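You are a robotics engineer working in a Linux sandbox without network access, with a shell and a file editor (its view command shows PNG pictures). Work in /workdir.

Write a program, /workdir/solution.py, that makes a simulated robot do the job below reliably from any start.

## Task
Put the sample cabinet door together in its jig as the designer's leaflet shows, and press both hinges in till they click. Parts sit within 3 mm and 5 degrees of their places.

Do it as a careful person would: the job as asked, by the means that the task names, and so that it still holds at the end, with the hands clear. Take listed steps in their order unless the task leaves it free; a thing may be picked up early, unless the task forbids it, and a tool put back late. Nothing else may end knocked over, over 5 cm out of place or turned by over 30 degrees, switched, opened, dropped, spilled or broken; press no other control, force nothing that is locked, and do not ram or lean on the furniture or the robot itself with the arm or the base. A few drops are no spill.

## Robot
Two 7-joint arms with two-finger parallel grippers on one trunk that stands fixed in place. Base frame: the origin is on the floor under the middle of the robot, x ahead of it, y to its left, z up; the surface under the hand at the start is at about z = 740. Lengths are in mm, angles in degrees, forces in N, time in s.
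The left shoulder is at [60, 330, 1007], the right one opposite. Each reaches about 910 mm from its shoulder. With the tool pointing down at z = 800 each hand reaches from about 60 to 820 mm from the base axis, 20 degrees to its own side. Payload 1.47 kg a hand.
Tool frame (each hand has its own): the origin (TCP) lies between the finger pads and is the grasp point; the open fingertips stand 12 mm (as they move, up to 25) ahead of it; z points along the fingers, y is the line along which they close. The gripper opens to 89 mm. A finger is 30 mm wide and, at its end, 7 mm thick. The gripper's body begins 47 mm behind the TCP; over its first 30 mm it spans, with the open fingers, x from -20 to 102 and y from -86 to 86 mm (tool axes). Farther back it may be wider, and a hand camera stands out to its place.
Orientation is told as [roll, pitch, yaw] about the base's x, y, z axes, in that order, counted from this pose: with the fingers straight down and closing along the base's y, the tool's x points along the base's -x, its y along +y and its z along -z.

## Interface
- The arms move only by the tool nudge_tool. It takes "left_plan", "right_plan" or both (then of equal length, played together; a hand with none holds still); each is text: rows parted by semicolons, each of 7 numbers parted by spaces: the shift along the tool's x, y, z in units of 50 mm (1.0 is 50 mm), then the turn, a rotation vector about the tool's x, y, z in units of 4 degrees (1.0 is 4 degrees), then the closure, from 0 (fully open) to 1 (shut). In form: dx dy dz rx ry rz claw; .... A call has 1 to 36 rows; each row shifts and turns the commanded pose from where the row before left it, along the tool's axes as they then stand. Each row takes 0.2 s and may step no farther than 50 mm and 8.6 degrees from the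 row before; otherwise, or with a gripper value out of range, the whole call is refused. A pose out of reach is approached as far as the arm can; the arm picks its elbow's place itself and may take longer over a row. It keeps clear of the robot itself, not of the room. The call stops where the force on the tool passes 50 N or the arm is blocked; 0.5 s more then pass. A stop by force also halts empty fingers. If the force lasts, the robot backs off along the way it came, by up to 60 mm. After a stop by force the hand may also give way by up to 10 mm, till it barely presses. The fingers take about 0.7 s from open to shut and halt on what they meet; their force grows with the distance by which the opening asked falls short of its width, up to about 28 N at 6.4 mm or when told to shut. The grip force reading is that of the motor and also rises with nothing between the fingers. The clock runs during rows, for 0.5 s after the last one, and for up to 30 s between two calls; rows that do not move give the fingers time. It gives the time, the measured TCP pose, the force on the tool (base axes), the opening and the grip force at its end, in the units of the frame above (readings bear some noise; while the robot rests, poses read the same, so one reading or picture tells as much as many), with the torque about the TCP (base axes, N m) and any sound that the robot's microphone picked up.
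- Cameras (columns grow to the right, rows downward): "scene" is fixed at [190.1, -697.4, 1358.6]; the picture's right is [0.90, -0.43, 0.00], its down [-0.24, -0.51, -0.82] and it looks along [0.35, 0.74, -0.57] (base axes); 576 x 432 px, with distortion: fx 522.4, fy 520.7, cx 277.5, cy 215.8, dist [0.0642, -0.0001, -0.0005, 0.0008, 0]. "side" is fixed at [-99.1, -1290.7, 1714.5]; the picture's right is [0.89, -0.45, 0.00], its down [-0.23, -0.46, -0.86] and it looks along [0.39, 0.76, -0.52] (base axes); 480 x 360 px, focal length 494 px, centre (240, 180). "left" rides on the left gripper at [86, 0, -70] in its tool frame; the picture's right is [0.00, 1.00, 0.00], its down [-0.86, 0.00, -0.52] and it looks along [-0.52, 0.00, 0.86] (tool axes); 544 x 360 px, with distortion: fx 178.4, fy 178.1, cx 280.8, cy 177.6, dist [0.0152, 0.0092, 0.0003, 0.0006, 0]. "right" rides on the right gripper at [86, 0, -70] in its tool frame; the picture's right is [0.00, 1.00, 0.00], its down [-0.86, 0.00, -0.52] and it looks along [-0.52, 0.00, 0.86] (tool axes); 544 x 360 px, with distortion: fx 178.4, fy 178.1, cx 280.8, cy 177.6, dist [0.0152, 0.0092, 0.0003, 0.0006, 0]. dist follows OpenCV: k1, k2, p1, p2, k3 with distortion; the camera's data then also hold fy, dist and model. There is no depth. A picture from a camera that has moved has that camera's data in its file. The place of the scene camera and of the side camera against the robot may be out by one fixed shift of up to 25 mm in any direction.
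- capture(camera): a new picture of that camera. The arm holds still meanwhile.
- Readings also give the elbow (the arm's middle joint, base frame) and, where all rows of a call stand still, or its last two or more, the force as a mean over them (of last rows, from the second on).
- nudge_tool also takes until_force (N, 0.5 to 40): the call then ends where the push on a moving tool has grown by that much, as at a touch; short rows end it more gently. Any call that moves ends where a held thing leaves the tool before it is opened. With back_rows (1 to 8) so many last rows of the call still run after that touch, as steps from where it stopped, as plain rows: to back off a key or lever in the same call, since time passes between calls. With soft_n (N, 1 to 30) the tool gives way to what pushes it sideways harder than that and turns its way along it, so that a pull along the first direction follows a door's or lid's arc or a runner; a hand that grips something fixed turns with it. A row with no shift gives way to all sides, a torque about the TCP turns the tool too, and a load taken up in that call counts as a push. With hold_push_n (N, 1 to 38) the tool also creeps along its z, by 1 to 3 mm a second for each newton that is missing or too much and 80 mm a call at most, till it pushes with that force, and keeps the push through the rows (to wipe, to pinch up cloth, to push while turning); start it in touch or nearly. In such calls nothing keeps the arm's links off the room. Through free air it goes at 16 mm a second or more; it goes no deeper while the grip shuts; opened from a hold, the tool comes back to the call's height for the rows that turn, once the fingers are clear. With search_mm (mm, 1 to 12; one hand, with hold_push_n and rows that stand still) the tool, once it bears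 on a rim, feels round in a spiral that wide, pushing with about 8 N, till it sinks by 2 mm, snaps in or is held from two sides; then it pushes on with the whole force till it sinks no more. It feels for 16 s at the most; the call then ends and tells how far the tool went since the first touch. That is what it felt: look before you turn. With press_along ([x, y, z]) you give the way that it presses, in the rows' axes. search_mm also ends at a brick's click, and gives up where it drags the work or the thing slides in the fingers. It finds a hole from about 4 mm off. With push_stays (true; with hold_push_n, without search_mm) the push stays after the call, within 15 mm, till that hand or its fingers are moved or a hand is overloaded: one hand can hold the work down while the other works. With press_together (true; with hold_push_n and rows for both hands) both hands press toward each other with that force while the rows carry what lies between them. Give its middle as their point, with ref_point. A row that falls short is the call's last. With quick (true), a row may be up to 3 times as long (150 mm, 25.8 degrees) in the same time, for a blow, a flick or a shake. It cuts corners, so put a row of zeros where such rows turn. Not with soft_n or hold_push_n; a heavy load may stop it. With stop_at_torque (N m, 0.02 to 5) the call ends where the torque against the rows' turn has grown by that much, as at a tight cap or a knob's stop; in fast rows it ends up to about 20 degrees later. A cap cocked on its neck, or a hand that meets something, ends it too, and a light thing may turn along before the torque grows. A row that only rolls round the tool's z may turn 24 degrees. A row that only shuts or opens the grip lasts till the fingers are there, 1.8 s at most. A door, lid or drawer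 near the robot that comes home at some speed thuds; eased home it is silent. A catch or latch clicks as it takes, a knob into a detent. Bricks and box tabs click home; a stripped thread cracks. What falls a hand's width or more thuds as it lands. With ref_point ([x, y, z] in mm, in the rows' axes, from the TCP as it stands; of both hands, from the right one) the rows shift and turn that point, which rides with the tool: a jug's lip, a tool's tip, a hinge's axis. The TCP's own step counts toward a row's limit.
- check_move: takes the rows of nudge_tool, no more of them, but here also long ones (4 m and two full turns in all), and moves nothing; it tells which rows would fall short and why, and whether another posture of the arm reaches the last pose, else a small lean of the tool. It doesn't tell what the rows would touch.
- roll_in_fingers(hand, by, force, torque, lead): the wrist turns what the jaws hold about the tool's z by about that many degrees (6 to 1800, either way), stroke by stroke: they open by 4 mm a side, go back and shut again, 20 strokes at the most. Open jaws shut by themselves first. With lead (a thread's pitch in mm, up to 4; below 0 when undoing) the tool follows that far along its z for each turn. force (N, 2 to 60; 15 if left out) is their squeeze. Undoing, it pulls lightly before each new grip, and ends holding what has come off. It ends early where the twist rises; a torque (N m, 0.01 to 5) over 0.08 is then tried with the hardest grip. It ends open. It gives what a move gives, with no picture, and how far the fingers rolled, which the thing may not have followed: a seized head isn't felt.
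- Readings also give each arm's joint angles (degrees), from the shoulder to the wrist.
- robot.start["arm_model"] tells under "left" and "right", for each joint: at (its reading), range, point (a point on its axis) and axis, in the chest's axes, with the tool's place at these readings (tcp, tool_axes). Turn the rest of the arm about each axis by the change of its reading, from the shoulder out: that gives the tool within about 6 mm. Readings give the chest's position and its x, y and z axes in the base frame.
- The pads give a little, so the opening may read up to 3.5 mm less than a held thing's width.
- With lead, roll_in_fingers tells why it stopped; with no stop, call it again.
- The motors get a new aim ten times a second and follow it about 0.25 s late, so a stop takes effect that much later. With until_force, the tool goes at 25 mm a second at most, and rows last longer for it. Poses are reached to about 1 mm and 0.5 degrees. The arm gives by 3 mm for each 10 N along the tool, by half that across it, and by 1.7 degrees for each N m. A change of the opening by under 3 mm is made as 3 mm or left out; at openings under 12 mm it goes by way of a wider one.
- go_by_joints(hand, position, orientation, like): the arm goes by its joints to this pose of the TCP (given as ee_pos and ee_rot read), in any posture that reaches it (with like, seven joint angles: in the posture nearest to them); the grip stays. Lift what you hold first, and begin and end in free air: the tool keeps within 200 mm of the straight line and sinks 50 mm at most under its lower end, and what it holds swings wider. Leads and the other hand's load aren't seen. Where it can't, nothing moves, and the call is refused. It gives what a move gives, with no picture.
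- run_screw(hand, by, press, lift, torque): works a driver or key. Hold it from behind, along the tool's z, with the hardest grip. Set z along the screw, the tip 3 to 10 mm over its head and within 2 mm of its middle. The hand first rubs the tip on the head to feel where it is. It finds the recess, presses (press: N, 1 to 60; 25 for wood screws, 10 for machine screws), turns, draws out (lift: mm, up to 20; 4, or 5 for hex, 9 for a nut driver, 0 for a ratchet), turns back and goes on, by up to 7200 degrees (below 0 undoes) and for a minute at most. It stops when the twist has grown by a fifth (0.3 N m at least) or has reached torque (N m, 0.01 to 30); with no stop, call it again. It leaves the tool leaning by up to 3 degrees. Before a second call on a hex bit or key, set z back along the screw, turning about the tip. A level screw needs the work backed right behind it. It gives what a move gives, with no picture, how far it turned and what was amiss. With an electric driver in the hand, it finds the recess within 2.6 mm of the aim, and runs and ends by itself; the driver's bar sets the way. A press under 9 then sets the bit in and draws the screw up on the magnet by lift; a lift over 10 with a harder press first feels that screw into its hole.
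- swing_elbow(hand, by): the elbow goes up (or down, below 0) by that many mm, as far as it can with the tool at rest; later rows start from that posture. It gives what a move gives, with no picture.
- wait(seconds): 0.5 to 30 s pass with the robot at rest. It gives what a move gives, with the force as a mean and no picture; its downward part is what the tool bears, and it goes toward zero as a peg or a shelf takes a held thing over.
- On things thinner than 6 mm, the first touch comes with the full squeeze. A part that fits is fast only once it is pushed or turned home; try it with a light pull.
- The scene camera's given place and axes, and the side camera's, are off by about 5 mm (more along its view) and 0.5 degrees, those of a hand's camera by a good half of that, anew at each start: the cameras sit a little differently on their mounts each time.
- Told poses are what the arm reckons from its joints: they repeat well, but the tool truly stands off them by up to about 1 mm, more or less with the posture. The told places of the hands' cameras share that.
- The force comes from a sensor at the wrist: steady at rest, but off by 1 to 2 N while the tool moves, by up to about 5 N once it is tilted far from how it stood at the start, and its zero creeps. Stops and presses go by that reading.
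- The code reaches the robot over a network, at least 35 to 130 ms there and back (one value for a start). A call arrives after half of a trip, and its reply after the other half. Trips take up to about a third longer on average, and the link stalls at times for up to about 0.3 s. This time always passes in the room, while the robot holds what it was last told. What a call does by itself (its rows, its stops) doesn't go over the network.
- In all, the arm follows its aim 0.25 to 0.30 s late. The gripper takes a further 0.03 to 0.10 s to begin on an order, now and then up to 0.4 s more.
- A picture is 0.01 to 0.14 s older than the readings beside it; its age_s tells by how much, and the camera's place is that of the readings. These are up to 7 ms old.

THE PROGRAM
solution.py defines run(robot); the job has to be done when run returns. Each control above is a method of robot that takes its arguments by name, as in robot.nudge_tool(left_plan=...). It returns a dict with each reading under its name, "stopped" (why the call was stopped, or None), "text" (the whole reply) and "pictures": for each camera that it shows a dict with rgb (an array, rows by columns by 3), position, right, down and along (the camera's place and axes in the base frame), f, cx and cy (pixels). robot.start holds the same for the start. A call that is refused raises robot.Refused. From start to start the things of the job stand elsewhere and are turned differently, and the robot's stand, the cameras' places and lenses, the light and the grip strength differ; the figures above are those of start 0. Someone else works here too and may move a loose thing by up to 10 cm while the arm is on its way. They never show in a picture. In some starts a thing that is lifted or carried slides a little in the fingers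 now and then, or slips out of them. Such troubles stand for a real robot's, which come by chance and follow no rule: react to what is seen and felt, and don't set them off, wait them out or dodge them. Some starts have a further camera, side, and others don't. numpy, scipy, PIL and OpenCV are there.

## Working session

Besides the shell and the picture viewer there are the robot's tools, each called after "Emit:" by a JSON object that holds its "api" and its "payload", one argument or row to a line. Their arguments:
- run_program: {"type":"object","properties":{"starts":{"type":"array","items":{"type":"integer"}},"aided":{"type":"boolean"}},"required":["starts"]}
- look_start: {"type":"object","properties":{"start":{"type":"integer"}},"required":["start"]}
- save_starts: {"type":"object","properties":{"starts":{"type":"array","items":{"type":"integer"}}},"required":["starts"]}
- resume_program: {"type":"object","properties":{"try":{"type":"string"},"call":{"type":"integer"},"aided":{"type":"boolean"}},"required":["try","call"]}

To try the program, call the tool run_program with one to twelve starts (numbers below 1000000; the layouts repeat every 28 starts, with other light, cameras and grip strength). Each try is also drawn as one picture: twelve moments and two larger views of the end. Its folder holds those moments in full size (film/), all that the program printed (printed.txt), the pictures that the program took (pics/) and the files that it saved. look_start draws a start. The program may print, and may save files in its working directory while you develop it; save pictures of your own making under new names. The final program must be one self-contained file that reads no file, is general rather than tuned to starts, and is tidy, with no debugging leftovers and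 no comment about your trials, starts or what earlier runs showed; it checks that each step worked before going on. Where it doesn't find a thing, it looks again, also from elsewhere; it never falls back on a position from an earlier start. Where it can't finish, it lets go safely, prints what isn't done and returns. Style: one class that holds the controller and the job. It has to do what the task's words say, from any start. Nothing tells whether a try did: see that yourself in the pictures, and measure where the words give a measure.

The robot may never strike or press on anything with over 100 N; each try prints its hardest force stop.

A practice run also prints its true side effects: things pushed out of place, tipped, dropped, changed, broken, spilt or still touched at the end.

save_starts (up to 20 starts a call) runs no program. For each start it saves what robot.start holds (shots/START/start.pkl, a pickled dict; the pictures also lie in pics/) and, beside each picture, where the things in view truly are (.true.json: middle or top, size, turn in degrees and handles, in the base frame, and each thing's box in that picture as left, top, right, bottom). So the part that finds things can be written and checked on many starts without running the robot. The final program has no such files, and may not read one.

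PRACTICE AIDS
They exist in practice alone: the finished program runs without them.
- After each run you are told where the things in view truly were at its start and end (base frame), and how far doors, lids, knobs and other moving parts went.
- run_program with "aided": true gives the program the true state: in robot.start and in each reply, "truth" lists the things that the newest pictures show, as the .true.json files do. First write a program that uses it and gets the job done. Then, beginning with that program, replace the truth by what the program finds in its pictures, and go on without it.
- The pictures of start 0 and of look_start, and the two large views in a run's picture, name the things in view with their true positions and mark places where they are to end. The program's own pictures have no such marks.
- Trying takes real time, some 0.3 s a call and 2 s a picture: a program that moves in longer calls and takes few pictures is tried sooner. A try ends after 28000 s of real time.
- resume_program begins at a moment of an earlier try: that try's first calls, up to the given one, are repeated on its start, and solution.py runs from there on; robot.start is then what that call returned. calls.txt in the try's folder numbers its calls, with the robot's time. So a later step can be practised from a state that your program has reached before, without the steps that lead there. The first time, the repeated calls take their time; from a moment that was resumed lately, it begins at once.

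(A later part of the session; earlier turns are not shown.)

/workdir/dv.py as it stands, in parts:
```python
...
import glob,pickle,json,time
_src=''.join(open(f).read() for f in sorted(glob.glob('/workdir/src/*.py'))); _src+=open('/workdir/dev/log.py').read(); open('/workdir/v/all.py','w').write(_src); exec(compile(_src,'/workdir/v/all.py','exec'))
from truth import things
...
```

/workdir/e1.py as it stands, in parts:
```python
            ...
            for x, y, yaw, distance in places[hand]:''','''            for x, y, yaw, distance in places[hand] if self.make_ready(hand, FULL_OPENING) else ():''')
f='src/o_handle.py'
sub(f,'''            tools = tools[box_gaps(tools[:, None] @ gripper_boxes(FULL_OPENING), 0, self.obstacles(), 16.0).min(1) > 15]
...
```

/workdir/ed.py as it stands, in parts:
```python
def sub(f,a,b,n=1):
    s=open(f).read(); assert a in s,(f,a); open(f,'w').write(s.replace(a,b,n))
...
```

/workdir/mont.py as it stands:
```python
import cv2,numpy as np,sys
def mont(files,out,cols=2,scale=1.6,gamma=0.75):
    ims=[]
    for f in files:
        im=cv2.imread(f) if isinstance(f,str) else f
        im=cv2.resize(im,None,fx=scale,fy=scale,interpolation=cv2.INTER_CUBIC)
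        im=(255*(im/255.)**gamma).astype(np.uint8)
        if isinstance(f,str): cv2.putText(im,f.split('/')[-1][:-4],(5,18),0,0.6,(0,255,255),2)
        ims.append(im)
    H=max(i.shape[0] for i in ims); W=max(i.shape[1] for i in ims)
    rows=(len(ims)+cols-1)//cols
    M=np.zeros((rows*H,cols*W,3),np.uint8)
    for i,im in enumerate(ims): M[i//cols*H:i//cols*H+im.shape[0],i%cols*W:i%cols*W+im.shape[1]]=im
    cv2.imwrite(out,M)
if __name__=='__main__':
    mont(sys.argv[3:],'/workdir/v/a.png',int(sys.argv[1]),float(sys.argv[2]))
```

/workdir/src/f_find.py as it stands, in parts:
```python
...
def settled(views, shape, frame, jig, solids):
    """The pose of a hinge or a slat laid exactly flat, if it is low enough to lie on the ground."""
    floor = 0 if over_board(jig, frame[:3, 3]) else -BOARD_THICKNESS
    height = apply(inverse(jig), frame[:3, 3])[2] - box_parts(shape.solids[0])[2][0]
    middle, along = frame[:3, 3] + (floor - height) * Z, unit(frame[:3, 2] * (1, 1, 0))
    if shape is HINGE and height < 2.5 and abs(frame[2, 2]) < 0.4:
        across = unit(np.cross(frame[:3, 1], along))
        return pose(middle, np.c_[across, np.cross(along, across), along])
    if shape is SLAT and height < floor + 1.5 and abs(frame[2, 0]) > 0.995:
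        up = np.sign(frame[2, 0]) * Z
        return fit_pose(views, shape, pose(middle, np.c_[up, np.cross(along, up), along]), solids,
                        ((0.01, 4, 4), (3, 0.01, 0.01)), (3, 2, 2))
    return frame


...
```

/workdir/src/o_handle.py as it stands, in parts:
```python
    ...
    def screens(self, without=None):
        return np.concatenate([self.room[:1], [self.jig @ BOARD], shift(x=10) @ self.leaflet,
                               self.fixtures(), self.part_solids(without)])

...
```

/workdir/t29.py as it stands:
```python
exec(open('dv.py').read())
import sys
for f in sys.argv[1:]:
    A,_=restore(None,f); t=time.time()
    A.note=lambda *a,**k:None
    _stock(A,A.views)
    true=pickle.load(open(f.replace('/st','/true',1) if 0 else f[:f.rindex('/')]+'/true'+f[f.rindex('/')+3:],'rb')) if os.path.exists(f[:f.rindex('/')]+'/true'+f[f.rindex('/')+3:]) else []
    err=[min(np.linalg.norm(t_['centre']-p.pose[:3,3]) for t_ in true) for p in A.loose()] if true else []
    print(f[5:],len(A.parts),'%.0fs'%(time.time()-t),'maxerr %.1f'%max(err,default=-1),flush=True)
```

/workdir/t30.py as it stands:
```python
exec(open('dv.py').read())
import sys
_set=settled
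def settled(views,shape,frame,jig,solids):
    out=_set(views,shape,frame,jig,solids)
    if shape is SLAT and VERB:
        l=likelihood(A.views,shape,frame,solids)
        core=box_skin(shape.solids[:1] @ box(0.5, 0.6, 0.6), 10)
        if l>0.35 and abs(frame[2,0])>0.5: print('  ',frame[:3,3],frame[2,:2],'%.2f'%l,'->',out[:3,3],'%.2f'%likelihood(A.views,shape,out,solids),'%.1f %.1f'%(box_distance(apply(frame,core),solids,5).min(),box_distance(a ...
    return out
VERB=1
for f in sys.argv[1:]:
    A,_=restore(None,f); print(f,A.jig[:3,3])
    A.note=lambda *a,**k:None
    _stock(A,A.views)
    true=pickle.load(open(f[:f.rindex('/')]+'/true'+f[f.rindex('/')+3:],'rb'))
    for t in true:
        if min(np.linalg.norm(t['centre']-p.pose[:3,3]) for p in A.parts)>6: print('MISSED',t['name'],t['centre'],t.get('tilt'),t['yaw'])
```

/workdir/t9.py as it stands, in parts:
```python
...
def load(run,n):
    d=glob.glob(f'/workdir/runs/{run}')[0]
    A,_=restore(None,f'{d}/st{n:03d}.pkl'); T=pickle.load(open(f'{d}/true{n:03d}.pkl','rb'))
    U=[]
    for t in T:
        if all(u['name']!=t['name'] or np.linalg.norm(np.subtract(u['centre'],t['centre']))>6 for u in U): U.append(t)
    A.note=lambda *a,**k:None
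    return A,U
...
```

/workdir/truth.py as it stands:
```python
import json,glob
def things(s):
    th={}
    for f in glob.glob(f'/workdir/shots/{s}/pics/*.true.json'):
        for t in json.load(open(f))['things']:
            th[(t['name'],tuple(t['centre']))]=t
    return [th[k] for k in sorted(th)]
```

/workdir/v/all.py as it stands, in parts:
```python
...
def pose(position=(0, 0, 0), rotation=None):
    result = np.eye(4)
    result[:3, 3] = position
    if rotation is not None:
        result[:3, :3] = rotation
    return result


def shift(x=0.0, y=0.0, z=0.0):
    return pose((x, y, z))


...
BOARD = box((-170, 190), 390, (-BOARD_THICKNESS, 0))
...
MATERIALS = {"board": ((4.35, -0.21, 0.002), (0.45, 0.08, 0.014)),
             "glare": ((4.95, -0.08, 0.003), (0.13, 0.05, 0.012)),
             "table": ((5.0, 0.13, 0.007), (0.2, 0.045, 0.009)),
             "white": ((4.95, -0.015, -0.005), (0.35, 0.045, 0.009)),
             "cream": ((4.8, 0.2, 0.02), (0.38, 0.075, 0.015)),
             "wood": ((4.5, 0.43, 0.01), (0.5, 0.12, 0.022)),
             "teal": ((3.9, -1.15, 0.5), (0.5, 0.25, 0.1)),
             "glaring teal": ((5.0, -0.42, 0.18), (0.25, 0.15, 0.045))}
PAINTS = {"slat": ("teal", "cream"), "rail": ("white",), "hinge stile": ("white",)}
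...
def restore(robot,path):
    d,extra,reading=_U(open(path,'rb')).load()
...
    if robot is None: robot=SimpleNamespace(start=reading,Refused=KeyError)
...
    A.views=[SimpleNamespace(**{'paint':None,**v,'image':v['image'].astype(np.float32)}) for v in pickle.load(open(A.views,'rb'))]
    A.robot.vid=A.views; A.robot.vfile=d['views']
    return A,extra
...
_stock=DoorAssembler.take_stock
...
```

```bash
cd /workdir && cat src/r_job.py src/a_const.py; sed -n 60,200p dv.py; cat dev/log.py
```

```text
    # ---- the job

    def goals_for(self, part, seats):
        """Every way round in which the part could be let go in one of the seats."""
        kind, right_way, _ = self.reading_of(part)
        turns = [np.eye(4), turn(Z, 180)] if kind == "middle" else [np.eye(4)]
        shorts = SHORTS.get(part.shape.name, ((0, 0),))
        return [make_goal(self.jig @ seat.frame @ about @ same @ right_way, cost, seat, short)
                for seat in seats if seat.kind == kind
                for about in turns for same in part.shape.symmetries for short, cost in shorts
                if short < seat.depth - seat.lead - 6]

    def started_in(self, part, goals):
        """The goal whose seat the part already stands in, the right way round, or None."""
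        for goal in goals:
            offset, angle = part.pose[:3, 3] - goal.home[:3, 3], apart(goal.home, part.pose)[1]
            if (np.hypot(*offset[:2]) < 5 and -4 < offset[2] < goal.seat.depth - goal.seat.lead
                    and angle < (25 if part.shape is HINGE else 8)):
                return goal
        return None

    def move(self, plan):
        """Carries out the plan; tells if the part was let go at its goal."""
        part, reading, left = plan.part, self.reading_of(plan.part)[:2], np.inf
        if self.pick(plan):
            frame = self.line_up(plan)
            kind, right_way, _ = self.reading_of(part)
            if frame is not None and kind == reading[0] and np.allclose(right_way, reading[1]):
                left = self.feel_down(plan, frame)
        self.note("left", left)
        goal = plan.goal
        if left > (goal.depth - goal.seat.lead - 3 if goal.seat else 8):
            self.failed_grasps.append(plan.grasp)
            if part.hand:
                self.put_back(plan)
            return False
        self.let_go(part)
        part.pressed, view = False, self.snap(plan.hand)
        if goal.seat is None:
            self.failed_grasps.append(plan.grasp)
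            part.views = [view]
            part.pose, score = self.refit(part, [view], (2, 3))
            self.note("staged", score, view=view, part=part, frame=part.pose)
            return score > 0.4
        if left < 3 and not goal.short:
            part.pose, part.views = frame, [view]
            self.note("seated", self.refit(part, [view], (1, 0.7), (3, 2))[1], view=view, part=part, frame=part.pose)
            if not self.shows(part, [view]):
                return False
            self.book(part, goal)
        return True

    def book(self, part, goal):
        """Counts the part as seated, unless it is a rail whose grooves prove wrong there."""
        if part.shape is RAIL:
            part.signs = part.signs.clip(-0.5, 0.5)
            self.study(part, part.views)
            self.examine(part, both=True)
            self.note("grooves", part.signs)
        if self.started_in(part, self.goals_for(part, [goal.seat])):
            part.pose, part.seat = goal.home, goal.seat

    def push_home(self, part, goal):
        left = self.press(part, goal)
        self.note("pressed", left)
        part.pressed = True
        clicked = any(np.linalg.norm(click - goal.home[:3, 3]) < 70 for click in self.clicks)
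        if not (clicked and abs(left) < 6 if part.shape is HINGE else abs(left) < 2.5):
            return False
        part.pose, part.views = goal.home, []
        self.book(part, goal)
        return True

    def early_plan(self, seats):
        """A move of a part that is within reach now but would hardly be so later, or None."""
        for part in self.loose():
            if part.handy:
                continue
            seat, then = self.foreseen(part)
            later = then.direct_plan(part, self.goals_for(part, [seat]))
            if later is None or later.cost > DEAR:
                self.examine(part)
                seat, then = self.foreseen(part)
                later = then.plan(part, self.goals_for(part, [seat]))
                now = (self.plan(part, self.goals_for(part, seats))
                       or self.staging_plan(part, self.goals_for(part, [seat]), then))
                self.note("early", part.shape.name, later and later.cost, now and now.cost)
                if now is not None and (later is None or now.cost < later.cost - 3):
                    return now
            part.handy = later is not None
        return None

    def next_plan(self, seats):
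        """The easiest move toward filling the seats, or else one that makes room for that."""
        parts = [part for part in self.loose() if self.goals_for(part, seats)]
        plans = [self.direct_plan(part, self.goals_for(part, seats)) for part in parts]
        for index in np.argsort([plan.cost if plan else np.inf for plan in plans]):
            self.examine(parts[index])
            plans[index] = self.plan(parts[index], self.goals_for(parts[index], seats))
            if plans[index] is not None and plans[index].cost < HOPELESS:
                return plans[index]
        return cheapest(plans + [self.clearing_plan(part, self.goals_for(part, seats)) for part in parts])

    def advance(self, seats):
        """One move toward filling the seats; tells if it went as planned."""
        for part in self.loose():
            goal = self.started_in(part, self.goals_for(part, seats))
            if goal and not part.pressed:
                return self.push_home(part, goal)
        plan = self.early_plan(seats) or self.next_plan(seats)
        self.note("plan", *([plan.hand, plan.part.shape.name, plan.goal.seat and plan.goal.seat.name, plan.cost, np.array(plan.detail), plan.goal.short, plan.width, inverse(plan.grip)[:3, 2:].T.ravel(), plan.part.signs] if plan else []))
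        if plan is None:
            stuck = [part for part in self.loose() if self.goals_for(part, seats)]
        else:
            failures = sum(apart(failed, plan.grasp)[0] < 40 for failed in self.failed_grasps)
            stuck = [plan.part] if plan.cost + 6 * failures > HOPELESS else []
        if any(self.shove(part) for part in stuck):
            self.failed_grasps = []
            return False
        return plan is not None and self.move(plan)

    def look_again(self):
        """Looks the whole board over, and then the table round it if a part is still missing."""
        top = max([STILE_HEIGHT] + [seat.mouth[2] + seat.lead for seat in self.open_seats()])
        unseen = np.array([box(30, 215, (0, top + 55)), UNSEEN[1]])
        views = self.survey(SURVEY, unseen) or self.survey(SURVEY, NO_BOXES)
        if not views:
            return
        fits = [fit_pose(views, JIG, guess, NO_BOXES, ((10, 10, 0.5), (0.05, 0.05, 2)))
                for guess in (self.jig, find_board(views))]
        scores = [support(views, JIG, fit, NO_BOXES)[0] for fit in fits]
        jig = fits[int(scores[1] > scores[0] + 0.1)]
        for part in self.parts:
            part.pose = jig @ inverse(self.jig) @ part.pose
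        self.note("jig moved", twist_between(self.jig, jig), np.array(scores))
        self.jig = jig
        self.take_stock(views)
        if len(self.parts) < len(SEATS):
            self.take_stock(views + self.survey(SEARCH, unseen))

    def attempt(self, step, *arguments):
        """Runs a step; where the robot refuses a call, the step has failed."""
        try:
            return step(*arguments)
        except self.robot.Refused:
            self.empty_hands()
            return False

    def empty_hands(self):
        for part in filter(None, list(self.held.values())):
            self.set_down(part)

    def build(self):
        """Fills the seats in the leaflet's order, for as long as there is hope."""
        setbacks = 0
        for _ in range(MOST_MOVES):
            seats = self.open_seats()
            if not seats or setbacks == MOST_SETBACKS or self.knocks >= MOST_KNOCKS:
                break
            self.mark()
            if not self.attempt(self.advance, seats):
                setbacks += 1
                self.note("SETBACK", say=True)
                self.attempt(self.look_again)
            elif len(self.parts) < len(SEATS) and any(new.step > seats[0].step for new in self.open_seats()):
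                self.attempt(self.look_again)

    def stand_back(self):
        self.empty_hands()
        if self.working is not None:
            self.park(self.working)

    def run(self):
        try:
            self.take_stock(self.find_jig())
            self.build()
        except Exception as error:
            self.note("ERROR", __import__("traceback").format_exc(), say=True)
            print(f"Stopped early: {error!r}")
        self.attempt(self.stand_back)
        undone = [seat.name for seat in self.empty_seats()]
        print("Not in place: " + ", ".join(undone) if undone else "The door is assembled.")


def run(robot):
    DoorAssembler(robot).run()
"""Assembles the sample cabinet door in its jig and presses both hinges in.

Lengths are in mm. A pose is a 4x4 matrix. A box is a pose whose axes are scaled to its half
sizes, so a pose times a stack of boxes moves them. The jig's frame has its origin on the board
under the middle of the knob stile, x away from the robot and y toward the knob.
"""
import copy
import itertools
from types import SimpleNamespace

import cv2
import numpy as np
from scipy.sparse.csgraph import dijkstra
from scipy.spatial.transform import Rotation

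HANDS = ("left", "right")
X, Y, Z = np.eye(3)
TOOL_DOWN = np.diag([-1.0, 1.0, -1.0])
def dataset(s):
    c=f'/workdir/v/cache{s}.pkl'
    V=loadviews(sorted(glob.glob(f'/workdir/runs/0[01][089]_start{s}/views.pkl'))[-1])
    if not os.path.exists(c):
        for v in V: v.camera=v.tool@CAMERA_MOUNT
        pickle.dump(calibrate(V,JIG,truejig(s),NO_BOXES),open(c,'wb'))
    J,C=pickle.load(open(c,'rb'))
    for v in V: v.camera=v.tool@C[v.hand]
    return V,J,C
def truepose(t):
    return pose(t['centre'])@turn(Z,t['yaw'])
def zoomview(v,pt,half,s):
    """a view cropped round a point and enlarged; draw on it with s=1"""
    c=project(v,np.array([pt],float))[0]
    M=np.array([[s,0,half-s*c[0]],[0,s,half-s*c[1]]])
    w=SimpleNamespace(**vars(v)); w.image=cv2.warpAffine(v.image,M,(2*half,2*half),flags=cv2.INTER_CUBIC)
    w.focal=v.focal*s; w.centre=(v.centre-c)*s+half
    return w,canvas(w,1)
def balanced(s):
    R=sorted(glob.glob(f'/workdir/runs/0[01][09]_start{s}/cal.pkl'))
    if R:
        J,C,_,_=pickle.load(open(R[-1],'rb')); return loadviews(R[-1].replace('cal.pkl','views.pkl')),J,C
    V,J,C=dataset(s)
    for h in HANDS:
        W=[v for v in V if v.hand==h]
        white=usual(colour_samples(W,apply(J,[(x,y,45) for x in (-8,8) for y in range(-190,191,10)]),J@JIG.solids))
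        for v in W: v.image=v.image*(200/white).astype(np.float32)
    return V,J,C
def loadnote(p):
    d,pf,scr=pickle.load(open(p,'rb')); v=SimpleNamespace(**{'paint':None,**d}); v.image=v.image.astype(np.float32)
    return v,pf and _SH[pf[0]],pf and pf[1],scr


import pickle, time as _time, os as _os
class Tap:
    """dev: logs every call"""
    def __init__(s, robot):
        s.r=robot; s.start=robot.start; s.Refused=robot.Refused; s.n=0; s.f=open('trace.txt','w'); s.t0=_time.time(); s.true=None; s.seen=[]
    def db(s,h,a,b):
        B=link_balls(s.A.arms[h],np.array([a,b],float)); return np.linalg.norm(B[0]-B[1],axis=1).max()
    def __getattr__(s,name):
        def call(**kw):
            try: r=getattr(s.r,name)(**kw)
            except s.Refused as x:
                print(f'-- refused {name} {x}',np.round(kw.get('like',0)),file=s.f,flush=True); raise
            s.n+=1
            if name=='capture': s.true=r.get('truth'); s.seen.append(s.true or [])
            h=kw.get('hand') or kw.get('camera') or ('left' if 'left_plan' in kw else 'right')
            o={k:v for k,v in kw.items() if not k.endswith('_plan') and k not in('hand','camera','position','orientation','like')}
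            if name=='capture': print(f'#{s.n} capture {h}',file=s.f,flush=True)
            else:
                extra=[l for l in r['text'].split('\n') if not l.startswith(('t:','left_','right_','chest','left joints','right joints','stops so far'))]
                print(f"#{s.n} t{r['t']:.0f}/{_time.time()-s.t0:.0f} {name[:5]} {h} {o or ''} p{r[h+'_ee_pos']} F{r[h+'_wrist_force']} M{r[h+'_moment']} o{r[h+'_opening']}",
                      *( [np.round(r[h+'_joint angles']).astype(int), 'dq %.0f'%np.abs(np.array(kw['like'])-r[h+'_joint angles']).max(), 'db %.0f'%s.db(h,kw['like'],r[h+'_joint angles']), np.round(kw['like']).astype(int) if np.abs(np.array(kw['like'])-r[h+'_joint angles']).max()>15 else ''] if 'like' in kw else []),*[e[:230] for e in extra],file=s.f,flush=True)
            return r
        return call
def slim(v):
    d=dict(vars(v)); d['image']=np.clip(v.image,0,255).round().astype(np.uint8); return d
np.set_printoptions(suppress=True,precision=2,linewidth=170,legacy='1.25')

def _canvas(v,s=2):
    return cv2.resize(np.clip(v.image[...,::-1]*1.1,0,255).astype(np.uint8),None,fx=s,fy=s,interpolation=cv2.INTER_CUBIC)
def _note(self,*a,view=None,part=None,frame=None,shapes=(),say=False):
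    t=' '.join(('%.2f'%x if isinstance(x,(float,np.floating)) else str(x)) for x in a)
    print('   >',t,file=self.robot.f,flush=True)
    if say and a[0] in ("ERROR",): print(t)
    if view is not None:
        im=_canvas(view)
        for sh,T in list(shapes)+([(part.shape,frame)] if part is not None else []):
            p,_=sh.outline(apply(inverse(T),view.camera[:3,3])); p=apply(T,p)
            for q in (project(view,p[visible(view,p,np.concatenate([self.screens(part),T@sh.screens]))])+.5)*2-.5:
                cv2.circle(im,(int(round(q[0])),int(round(q[1]))),1,(0,0,255),-1)
        cv2.putText(im,t[:70],(5,20),0,.6,(0,255,255),2); cv2.imwrite('n%03d_%s.jpg'%(self.robot.n,a[0]),im)
        pickle.dump((slim(view),None if part is None else (part.shape.name,frame),self.screens(part)),open('n%03d_%s.pkl'%(self.robot.n,a[0]),'wb'))
DoorAssembler.note=_note
_SH={s.name:s for s in (RAIL,SLAT,STILE,HINGE)}
_IM={}
def _imfile(o):
    if id(o) not in _IM:
        f=_os.path.abspath('im%03d.npy'%len(_IM)); np.save(f,np.clip(o,0,255).round().astype(np.uint8)); _IM[id(o)]=(f,o)
    return _IM[id(o)][0]
class _P(pickle.Pickler):
    def persistent_id(s,o):
        if isinstance(o,np.ndarray) and o.shape[1:]==(544,3): return ('img',cv2.imencode('.png',np.clip(o,0,255).round().astype(np.uint8))[1].tobytes()) if 0 else ('imf',_imfile(o))
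        for k,v in _SH.items():
            if o is v: return ('shape',k)
        for i,v in enumerate(SEATS):
            if o is v: return ('seat',i)
class _U(pickle.Unpickler):
    def persistent_load(s,p): return np.load(p[1]).astype(np.float32) if p[0]=='imf' else _SH[p[1]] if p[0]=='shape' else SEATS[p[1]]
def checkpoint(A,tag='',extra=None):
    d={k:v for k,v in vars(A).items() if k not in('robot','reading','views','last_means')}
    if getattr(A.robot,'vid',None) is not A.views:
        A.robot.vid=A.views; A.robot.vfile=_os.path.abspath('views%03d.pkl'%A.robot.n)
        pickle.dump([slim(v) for v in A.views],open(A.robot.vfile,'wb'))
    d['views']=A.robot.vfile
    with open('ck%03d.pkl'%A.robot.n,'wb') as f: _P(f).dump((d,extra,{k:v for k,v in A.reading.items() if k not in('pictures','truth')}))
    print('== checkpoint',A.robot.n,tag,file=A.robot.f,flush=True)
def restore(robot,path):
    d,extra,reading=_U(open(path,'rb')).load()
    A=DoorAssembler.__new__(DoorAssembler); vars(A).update({'knocks':0,'room':d['jig']@ROOM,**d},last_means=None)
    if robot is None: robot=SimpleNamespace(start=reading,Refused=KeyError)
    A.robot=Tap(robot); A.robot.A=A; A.reading=robot.start; A.robot.n=int(path.split('/')[-1][2:-4])
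    A.views=[SimpleNamespace(**{'paint':None,**v,'image':v['image'].astype(np.float32)}) for v in pickle.load(open(A.views,'rb'))]
    A.robot.vid=A.views; A.robot.vfile=d['views']
    return A,extra
def _truth(self,part,frame):
    T=[t for t in (self.robot.true or []) if part.shape.name in t['name'].replace('hinge stile','stile' if part.shape is HINGE else 'hinge stile')]
    if not T: return ''
    t=min(T,key=lambda t:np.linalg.norm(t['centre']-frame[:3,3])); ext=np.abs((frame@part.shape.solids)[:,2,:3]).sum(1)+(frame@part.shape.solids)[:,2,3]
    return 'T%s tilt %s/%.0f'%(np.round(t['centre']-frame[:3,3],1),t.get('tilt'),np.degrees(np.arccos(min(1,abs(frame[2,2])))))
DoorAssembler.truth=_truth
DoorAssembler.mark=lambda self: checkpoint(self,[q.name for q in self.open_seats()])
def run(robot):
    A=DoorAssembler(Tap(robot)); A.robot.A=A; A.run()
_stock=DoorAssembler.take_stock
def _ts(self,views):
    true={}
    for T in self.robot.seen:
        for t in T:
            if any(k in t['name'] for k in ('slat','rail','hinge')): true[t['name'],tuple(np.round(np.divide(t['centre'],3)))]=t
    self.robot.seen=self.robot.seen[-30:]
    pickle.dump(list(true.values()),open('true%03d.pkl'%self.robot.n,'wb'))
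    old=self.views; self.views=views; checkpoint(self,'stock'); _os.rename('ck%03d.pkl'%self.robot.n,'st%03d.pkl'%self.robot.n); self.views=old
    t0=_time.time(); _stock(self,views)
    if true:
        for p in self.parts:
            d=min(np.linalg.norm(t['centre']-p.pose[:3,3]) for t in true.values())
            if d>3.5: self.note('FALSE',p.shape.name,p.pose[:3,3].round(),d,say=True)
    self.note('stocked',len(self.parts),'%.0fs'%(_time.time()-t0),say=len(self.parts)<12)
DoorAssembler.take_stock=_ts
_survey=DoorAssembler.survey
def _sv(self,places,unseen):
    if places is SURVEY: self.robot.seen=[]
    return _survey(self,places,unseen)
DoorAssembler.survey=_sv
```

```bash
cd /workdir && cat > t31.py <<'E'
exec(open('dv.py').read())
import sys
mode=sys.argv[1]
if 'g' in mode: MATERIALS['glaring teal']=MATERIALS['teal']
for f in sys.argv[2:]:
    A,_=restore(None,f)
    A.note=lambda *a,**k:None
    t0=time.time()
    _stock(A,A.views)
    true=pickle.load(open(f[:f.rindex('/')]+'/true'+f[f.rindex('/')+3:],'rb'))
    print(mode,f,len(A.parts),'%.0fs'%(time.time()-t0))
    for t in true:
        if min(np.linalg.norm(t['centre']-p.pose[:3,3]) for p in A.parts)>6: print('  MISSED',t['name'],t['centre'],t.get('tilt'),t['yaw'],flush=True)
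E
F="runs/044_start73/st407.pkl runs/044_start78/st450.pkl runs/044_start78/st591.pkl"
(python3 t31.py - $F > v/o1.txt 2>&1 &  python3 t31.py g $F > v/o2.txt 2>&1; wait); cat v/o1.txt v/o2.txt
```

```text
- runs/044_start73/st407.pkl 11 11s
  MISSED beadboard slat [603.0, -8.0, 757.0] 82 102.0
- runs/044_start78/st450.pkl 11 9s
  MISSED beadboard slat [596.0, 50.0, 769.0] 0 -91.0
- runs/044_start78/st591.pkl 11 12s
  MISSED beadboard slat [579.0, 354.0, 757.0] 100 -40.0
g runs/044_start73/st407.pkl 11 15s
  MISSED beadboard slat [603.0, -8.0, 757.0] 82 102.0
g runs/044_start78/st450.pkl 11 10s
  MISSED beadboard slat [596.0, 50.0, 769.0] 0 -91.0
g runs/044_start78/st591.pkl 11 11s
  MISSED beadboard slat [579.0, 354.0, 757.0] 100 -40.0
```

```bash
cd /workdir && sed 's#/workdir/src/\*.py#/workdir/v/src_044/*.py#; s#/workdir/v/all.py#/workdir/v/all_old.py#g' dv.py > dv_old.py && sed "s/dv.py/dv_old.py/; /glaring/d" t31.py > t31o.py
F="runs/044_start73/st407.pkl runs/044_start78/st450.pkl runs/044_start78/st591.pkl"
(python3 t31o.py - $F > v/o1.txt 2>&1 &  python3 t30.py $F > v/o2.txt 2>&1; wait); cat v/o1.txt v/o2.txt; grep -n "stocked" runs/044_start73/trace.txt runs/044_start78/trace.txt
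```

```text
- runs/044_start73/st407.pkl 12 9s
- runs/044_start78/st450.pkl 12 3s
- runs/044_start78/st591.pkl 12 4s
runs/044_start73/st407.pkl [665.24  20.32 749.11]
   [557.95  -5.12 751.95] [-1.    0.01] 0.62 -> [557.62  -5.38 753.02] 0.57 0.4 2.0
   [474.55 258.69 773.39] [-0.67 -0.32] 0.37 -> [474.55 258.69 773.39] 0.37 5.0 5.0
   [466.64 282.11 763.88] [ 0.71 -0.23] 0.38 -> [466.64 282.11 763.88] 0.38 4.6 4.6
MISSED beadboard slat [603.0, -8.0, 757.0] 82 102.0
runs/044_start78/st450.pkl [514.79 -29.62 748.91]
   [326.07 238.69 756.32] [0.87 0.06] 0.37 -> [326.07 238.69 756.32] 0.37 5.0 5.0
   [324.92 244.54 754.4 ] [0.86 0.  ] 0.40 -> [324.92 244.54 754.4 ] 0.40 5.0 5.0
MISSED beadboard slat [596.0, 50.0, 769.0] 0 -91.0
runs/044_start78/st591.pkl [514.78 -29.55 748.79]
   [325.03 252.97 754.12] [0.85 0.01] 0.37 -> [325.03 252.97 754.12] 0.37 5.0 5.0
   [327.39 237.83 758.39] [-0.86 -0.11] 0.36 -> [327.39 237.83 758.39] 0.36 5.0 5.0
   [324.96 237.04 754.16] [ 0.86 -0.01] 0.38 -> [324.96 237.04 754.16] 0.38 5.0 5.0
   [324.91 234.44 754.13] [0.85 0.  ] 0.38 -> [324.91 234.44 754.13] 0.38 5.0 5.0
MISSED beadboard slat [579.0, 354.0, 757.0] 100 -40.0
runs/044_start73/trace.txt:33:   > stocked 10 19s
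runs/044_start73/trace.txt:222:   > stocked 12 6s
runs/044_start73/trace.txt:297:   > stocked 12 2s
runs/044_start73/trace.txt:441:   > stocked 12 2s
runs/044_start73/trace.txt:564:   > stocked 12 8s
runs/044_start73/trace.txt:984:   > stocked 12 1s
runs/044_start73/trace.txt:1106:   > stocked 12 2s
runs/044_start78/trace.txt:33:   > stocked 12 7s
runs/044_start78/trace.txt:236:   > stocked 12 2s
runs/044_start78/trace.txt:286:   > stocked 12 2s
runs/044_start78/trace.txt:336:   > stocked 12 1s
runs/044_start78/trace.txt:387:   > stocked 12 1s
runs/044_start78/trace.txt:437:   > stocked 12 1s
runs/044_start78/trace.txt:614:   > stocked 12 4s
runs/044_start78/trace.txt:833:   > stocked 12 8s
runs/044_start78/trace.txt:1147:   > stocked 12 0s
```

```bash
cd /workdir && grep -n "ROOM" -A3 src/e_shapes.py v/src_044/e_shapes.py; grep -n "def screens" -A3 v/src_044/*.py
```

```text
src/e_shapes.py:34:ROOM = np.array([
src/e_shapes.py-35-    box((-247, 450), 500, (-700, -BOARD_THICKNESS)), box(1500, (505, 700), 1500),
src/e_shapes.py-36-    box((455, 700), 1500, 1500), box((-135, 700), (-1200, -508), (-700, 170)),
src/e_shapes.py-37-    box((-40, 700), (-1200, -570), (170, 300))])
--
v/src_044/e_shapes.py:33:ROOM = np.array([
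v/src_044/e_shapes.py-34-    BOARD, box((-247, 450), 500, (-700, -BOARD_THICKNESS)), box(1500, (505, 700), 1500),
v/src_044/e_shapes.py-35-    box((455, 700), 1500, 1500), box((-135, 700), (-1200, -508), (-700, 170)),
v/src_044/e_shapes.py-36-    box((-40, 700), (-1200, -570), (170, 300))])
v/src_044/o_handle.py:4:    def screens(self, without=None):
v/src_044/o_handle.py-5-        return np.concatenate([self.jig @ ROOM[:2], shift(x=10) @ self.leaflet, self.fixtures(),
v/src_044/o_handle.py-6-                               self.part_solids(without)])
v/src_044/o_handle.py-7-
```

```bash
cd /workdir && python3 - <<'E'
exec(open('ed.py').read())
sub('src/o_handle.py',"np.concatenate([self.room[:1], [self.jig @ BOARD], shift(x=10) @ self.leaflet,","np.concatenate([[self.jig @ BOARD], self.room[:1], shift(x=10) @ self.leaflet,")
E
cat ed.py; F="runs/044_start73/st407.pkl runs/044_start78/st450.pkl runs/044_start78/st591.pkl"
(python3 t31.py - $F > v/o1.txt 2>&1 &  python3 t30.py runs/047_start56/st*.pkl > v/o2.txt 2>&1; wait); cat v/o1.txt v/o2.txt
```

```text
def sub(f,a,b,n=1):
    s=open(f).read(); assert a in s,(f,a); open(f,'w').write(s.replace(a,b,n))
def between(f,a,b,new):
    s=open(f).read(); i=s.index(a); j=s.index(b,i) if b else len(s); open(f,'w').write(s[:i]+new+s[j:])
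- runs/044_start73/st407.pkl 12 4s
- runs/044_start78/st450.pkl 12 3s
- runs/044_start78/st591.pkl 12 5s
runs/047_start56/st1013.pkl [611.38  19.89 748.93]
   [668.06 145.09 751.95] [-1.    0.01] 0.77 -> [668.19 144.92 752.94] 0.74 -0.1 2.0
runs/047_start56/st1072.pkl [611.38  19.89 748.93]
   [668.08 145.3  751.66] [-1.    0.01] 0.80 -> [668.1  145.27 752.95] 0.78 -0.7 2.0
runs/047_start56/st1132.pkl [611.42  19.94 748.9 ]
   [717.91 156.51 751.74] [-1.    0.01] 0.92 -> [718.3  155.91 752.91] 0.89 -0.9 2.0
runs/047_start56/st1192.pkl [611.42  19.94 748.9 ]
   [718.11 156.67 751.47] [-1.    0.01] 0.89 -> [718.34 156.08 752.91] 0.88 -1.0 2.0
runs/047_start56/st1245.pkl [611.39  19.89 748.92]
   [716.71 156.5  750.8 ] [0.99 0.01] 0.88 -> [716.71 156.5  750.8 ] 0.88 -2.0 -2.0
   [717.56 156.24 752.22] [0.99 0.01] 0.90 -> [717.56 156.24 752.22] 0.90 -0.7 -0.7
   [717.56 156.19 752.26] [0.99 0.01] 0.90 -> [717.56 156.19 752.26] 0.90 -0.7 -0.7
   [717.39 155.7  749.73] [-0.92  0.03] 0.84 -> [717.39 155.7  749.73] 0.84 -4.4 -4.4
   [717.   156.2  750.22] [-0.98  0.01] 0.86 -> [717.   156.2  750.22] 0.86 -3.4 -3.4
   [716.7  156.47 750.85] [-0.99  0.01] 0.88 -> [716.7  156.47 750.85] 0.88 -1.9 -1.9
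   [717.56 156.25 752.22] [-0.99  0.01] 0.90 -> [717.56 156.25 752.22] 0.90 -0.7 -0.7
   [717.55 156.19 752.27] [-0.99  0.01] 0.90 -> [717.55 156.19 752.27] 0.90 -0.7 -0.7
   [712.43 152.84 762.82] [0.51 0.05] 0.37 -> [712.43 152.84 762.82] 0.37 0.5 0.5
   [716.88 155.8  750.15] [0.96 0.02] 0.84 -> [716.88 155.8  750.15] 0.84 -4.4 -4.4
   [717.39 155.89 752.78] [ 0.99 -0.01] 0.91 -> [717.39 155.89 752.78] 0.91 -0.2 -0.2
   [717.32 155.81 752.95] [ 0.99 -0.01] 0.92 -> [717.32 155.81 752.95] 0.92 -0.1 -0.1
   [718.44 155.39 752.55] [0.74 0.14] 0.51 -> [718.44 155.39 752.55] 0.51 -4.1 -4.1
   [716.6  156.31 751.14] [ 0.99 -0.01] 0.88 -> [716.6  156.31 751.14] 0.88 -1.6 -1.6
   [717.56 156.25 752.2 ] [ 0.99 -0.01] 0.90 -> [717.56 156.25 752.2 ] 0.90 -0.7 -0.7
   [716.95 156.32 750.34] [ 0.99 -0.01] 0.89 -> [716.95 156.32 750.34] 0.89 -3.0 -3.0
   [717.44 155.78 749.47] [ 0.93 -0.02] 0.84 -> [717.44 155.78 749.47] 0.84 -4.3 -4.3
   [717.56 156.21 752.22] [-0.99 -0.01] 0.90 -> [717.56 156.21 752.22] 0.90 -0.7 -0.7
   [717.46 155.91 752.63] [-0.99 -0.01] 0.91 -> [717.46 155.91 752.63] 0.91 -0.4 -0.4
   [717.42 155.91 752.71] [-0.99 -0.01] 0.91 -> [717.42 155.91 752.71] 0.91 -0.3 -0.3
   [714.69 156.59 755.81] [-0.91  0.13] 0.49 -> [714.69 156.59 755.81] 0.49 -4.1 -4.1
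   [717.38 155.87 752.8 ] [ 0.99 -0.01] 0.91 -> [717.38 155.87 752.8 ] 0.91 -0.3 -0.3
   [717.48 156.1  752.49] [-0.99  0.01] 0.91 -> [717.48 156.1  752.49] 0.91 -0.4 -0.4
   [717.4  156.06 752.66] [-0.99  0.01] 0.92 -> [717.4  156.06 752.66] 0.92 -0.1 -0.1
   [717.3  155.81 753.02] [-0.99  0.02] 0.92 -> [717.3  155.81 753.02] 0.92 -0.1 -0.1
   [716.42 155.97 751.7 ] [-0.99  0.01] 0.89 -> [716.42 155.97 751.7 ] 0.89 -0.8 -0.8
   [717.56 156.26 752.2 ] [-0.99  0.01] 0.90 -> [717.56 156.26 752.2 ] 0.90 -0.8 -0.8
   [717.56 156.21 752.24] [-0.99  0.01] 0.90 -> [717.56 156.21 752.24] 0.90 -0.7 -0.7
   [717.4  155.79 749.55] [0.93 0.02] 0.84 -> [717.4  155.79 749.55] 0.84 -4.4 -4.4
   [717.02 156.17 750.28] [0.98 0.01] 0.88 -> [717.02 156.17 750.28] 0.88 -3.3 -3.3
MISSED beadboard slat [717.0, 155.0, 753.0] 90 -75.0
runs/047_start56/st1299.pkl [611.39  19.89 748.92]
   [717.   157.07 749.93] [-1.    0.01] 0.87 -> [717.97 156.43 752.96] 0.81 -2.8 2.0
runs/047_start56/st1344.pkl [611.3   19.98 749.08]
   [717.06 157.3  749.45] [0.99 0.02] 0.87 -> [717.06 157.3  749.45] 0.87 -4.2 -4.2
   [717.67 156.66 751.55] [1.   0.02] 0.89 -> [717.95 155.77 753.11] 0.87 -1.4 2.0
runs/047_start56/st1401.pkl [611.3   19.98 749.08]
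   [717.84 156.59 751.16] [-1.   -0.01] 0.88 -> [717.93 156.   753.11] 0.87 -1.4 2.0
runs/047_start56/st1448.pkl [611.2   19.93 749.04]
   [717.57 156.18 752.02] [-1.    0.01] 0.89 -> [717.93 155.66 753.  ] 0.80 -0.4 2.0
runs/047_start56/st1505.pkl [611.2   19.93 749.04]
   [718.09 156.45 751.19] [-0.99  0.01] 0.85 -> [718.09 156.45 751.19] 0.85 -1.7 -1.7
   [717.97 156.42 751.4 ] [-0.99  0.01] 0.85 -> [717.97 156.42 751.4 ] 0.85 -1.3 -1.3
   [718.   156.35 751.4 ] [-0.99  0.01] 0.85 -> [718.   156.35 751.4 ] 0.85 -1.5 -1.5
   [718.   156.92 767.69] [-0.75  0.02] 0.39 -> [718.   156.92 767.69] 0.39 5.0 5.0
   [717.44 156.04 749.52] [0.94 0.02] 0.73 -> [717.44 156.04 749.52] 0.73 -4.5 -4.5
   [717.05 155.75 750.6 ] [ 0.99 -0.01] 0.82 -> [717.05 155.75 750.6 ] 0.82 -2.2 -2.2
   [717.6  155.81 752.25] [ 1. -0.] 0.86 -> [717.81 155.75 753.  ] 0.83 -0.0 2.0
runs/047_start56/st1550.pkl [611.39  19.99 748.92]
   [716.54 156.07 751.38] [0.99 0.01] 0.89 -> [716.54 156.07 751.38] 0.89 -1.2 -1.2
   [717.76 156.31 752.14] [1.   0.01] 0.92 -> [718.19 155.99 752.83] 0.87 -0.4 2.0
runs/047_start56/st1601.pkl [611.39  19.99 748.92]
   [717.71 156.36 751.69] [-0.99 -0.01] 0.90 -> [717.71 156.36 751.69] 0.90 -0.7 -0.7
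   [717.72 156.34 751.65] [-0.99 -0.01] 0.90 -> [717.72 156.34 751.65] 0.90 -0.8 -0.8
   [716.67 156.04 751.1 ] [-1.   -0.01] 0.87 -> [717.53 156.06 752.84] 0.86 -1.2 2.0
runs/047_start56/st656.pkl [615.38  19.94 748.83]
   [667.02 144.56 764.88] [-0.74 -0.  ] 0.77 -> [667.02 144.56 764.88] 0.77 3.9 3.9
   [524.56 151.23 750.15] [1.   0.05] 0.84 -> [524.66 151.55 752.67] 0.78 -2.9 2.0
runs/047_start56/st800.pkl [611.25  19.98 748.96]
   [662.2  144.93 764.8 ] [-0.74 -0.  ] 0.81 -> [662.2  144.93 764.8 ] 0.81 4.1 4.1
   [525.21 152.11 752.36] [-1.    0.01] 0.79 -> [524.53 151.71 752.96] 0.74 0.6 2.0
```

```bash
cd /workdir && sed -i 's/abs(frame\[2, 0\]) > 0.995:/abs(frame[2, 0]) > 0.97:/' src/f_find.py && L=$(ls runs/047_start56/st*.pkl runs/044_start*/st*.pkl) && echo $L | wc -w && (python3 t29.py $(echo $L | tr ' ' '\n' | awk 'NR%2') > v/o1.txt 2>&1 & python3 t29.py $(echo $L | tr ' ' '\n' | awk 'NR%2==0') > v/o2.txt 2>&1; wait); cat v/o1.txt v/o2.txt | sort | awk '$2!=12 || $5>3.5'; cat v/o1.txt v/o2.txt | wc -l
```

```text
93
044_start56/st030.pkl 11 17s maxerr 1.2
044_start73/st030.pkl 10 14s maxerr 1.4
044_start73/st159.pkl 12 2s maxerr 4.5
044_start73/st213.pkl 12 1s maxerr 4.8
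044_start81/st1030.pkl 4 29s maxerr 16.8
044_start81/st1069.pkl 3 20s maxerr 16.9
044_start81/st1110.pkl 4 26s maxerr 16.7
044_start81/st1162.pkl 4 21s maxerr 17.1
044_start81/st1204.pkl 3 30s maxerr 17.2
044_start81/st1242.pkl 4 21s maxerr 10.8
044_start81/st1284.pkl 2 29s maxerr 1.5
044_start81/st1322.pkl 3 20s maxerr 1.6
044_start81/st1363.pkl 3 29s maxerr 1.6
044_start81/st1404.pkl 3 20s maxerr 1.5
044_start81/st1446.pkl 3 28s maxerr 1.5
044_start81/st1484.pkl 3 21s maxerr 1.7
044_start81/st1526.pkl 5 29s maxerr 21.9
044_start81/st1585.pkl 3 21s maxerr 1.8
044_start81/st1629.pkl 3 30s maxerr 1.8
044_start81/st1684.pkl 0 33s maxerr -1.0
044_start81/st1718.pkl 0 39s maxerr -1.0
044_start81/st1761.pkl 6 32s maxerr 66.4
044_start81/st1799.pkl 6 23s maxerr 79.7
044_start81/st1847.pkl 7 16s maxerr 80.5
044_start81/st1886.pkl 6 23s maxerr 75.7
044_start81/st750.pkl 10 10s maxerr 1.2
044_start81/st790.pkl 10 18s maxerr 0.6
044_start81/st831.pkl 6 33s maxerr 20.9
044_start81/st874.pkl 5 31s maxerr 20.2
044_start81/st911.pkl 5 21s maxerr 18.1
044_start81/st954.pkl 3 28s maxerr 1.6
044_start81/st989.pkl 4 21s maxerr 19.5
044_start82/st132.pkl 11 6s maxerr 2.6
044_start82/st170.pkl 11 14s maxerr 1.6
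044_start82/st545.pkl 11 19s maxerr 1.8
044_start82/st722.pkl 11 17s maxerr 3.8
044_start82/st765.pkl 11 22s maxerr 1.8
044_start82/st958.pkl 12 4s maxerr 5.3
044_start83/st031.pkl 12 7s maxerr 4.0
044_start83/st213.pkl 12 17s maxerr 4.1
044_start83/st495.pkl 12 18s maxerr 4.2
93
```

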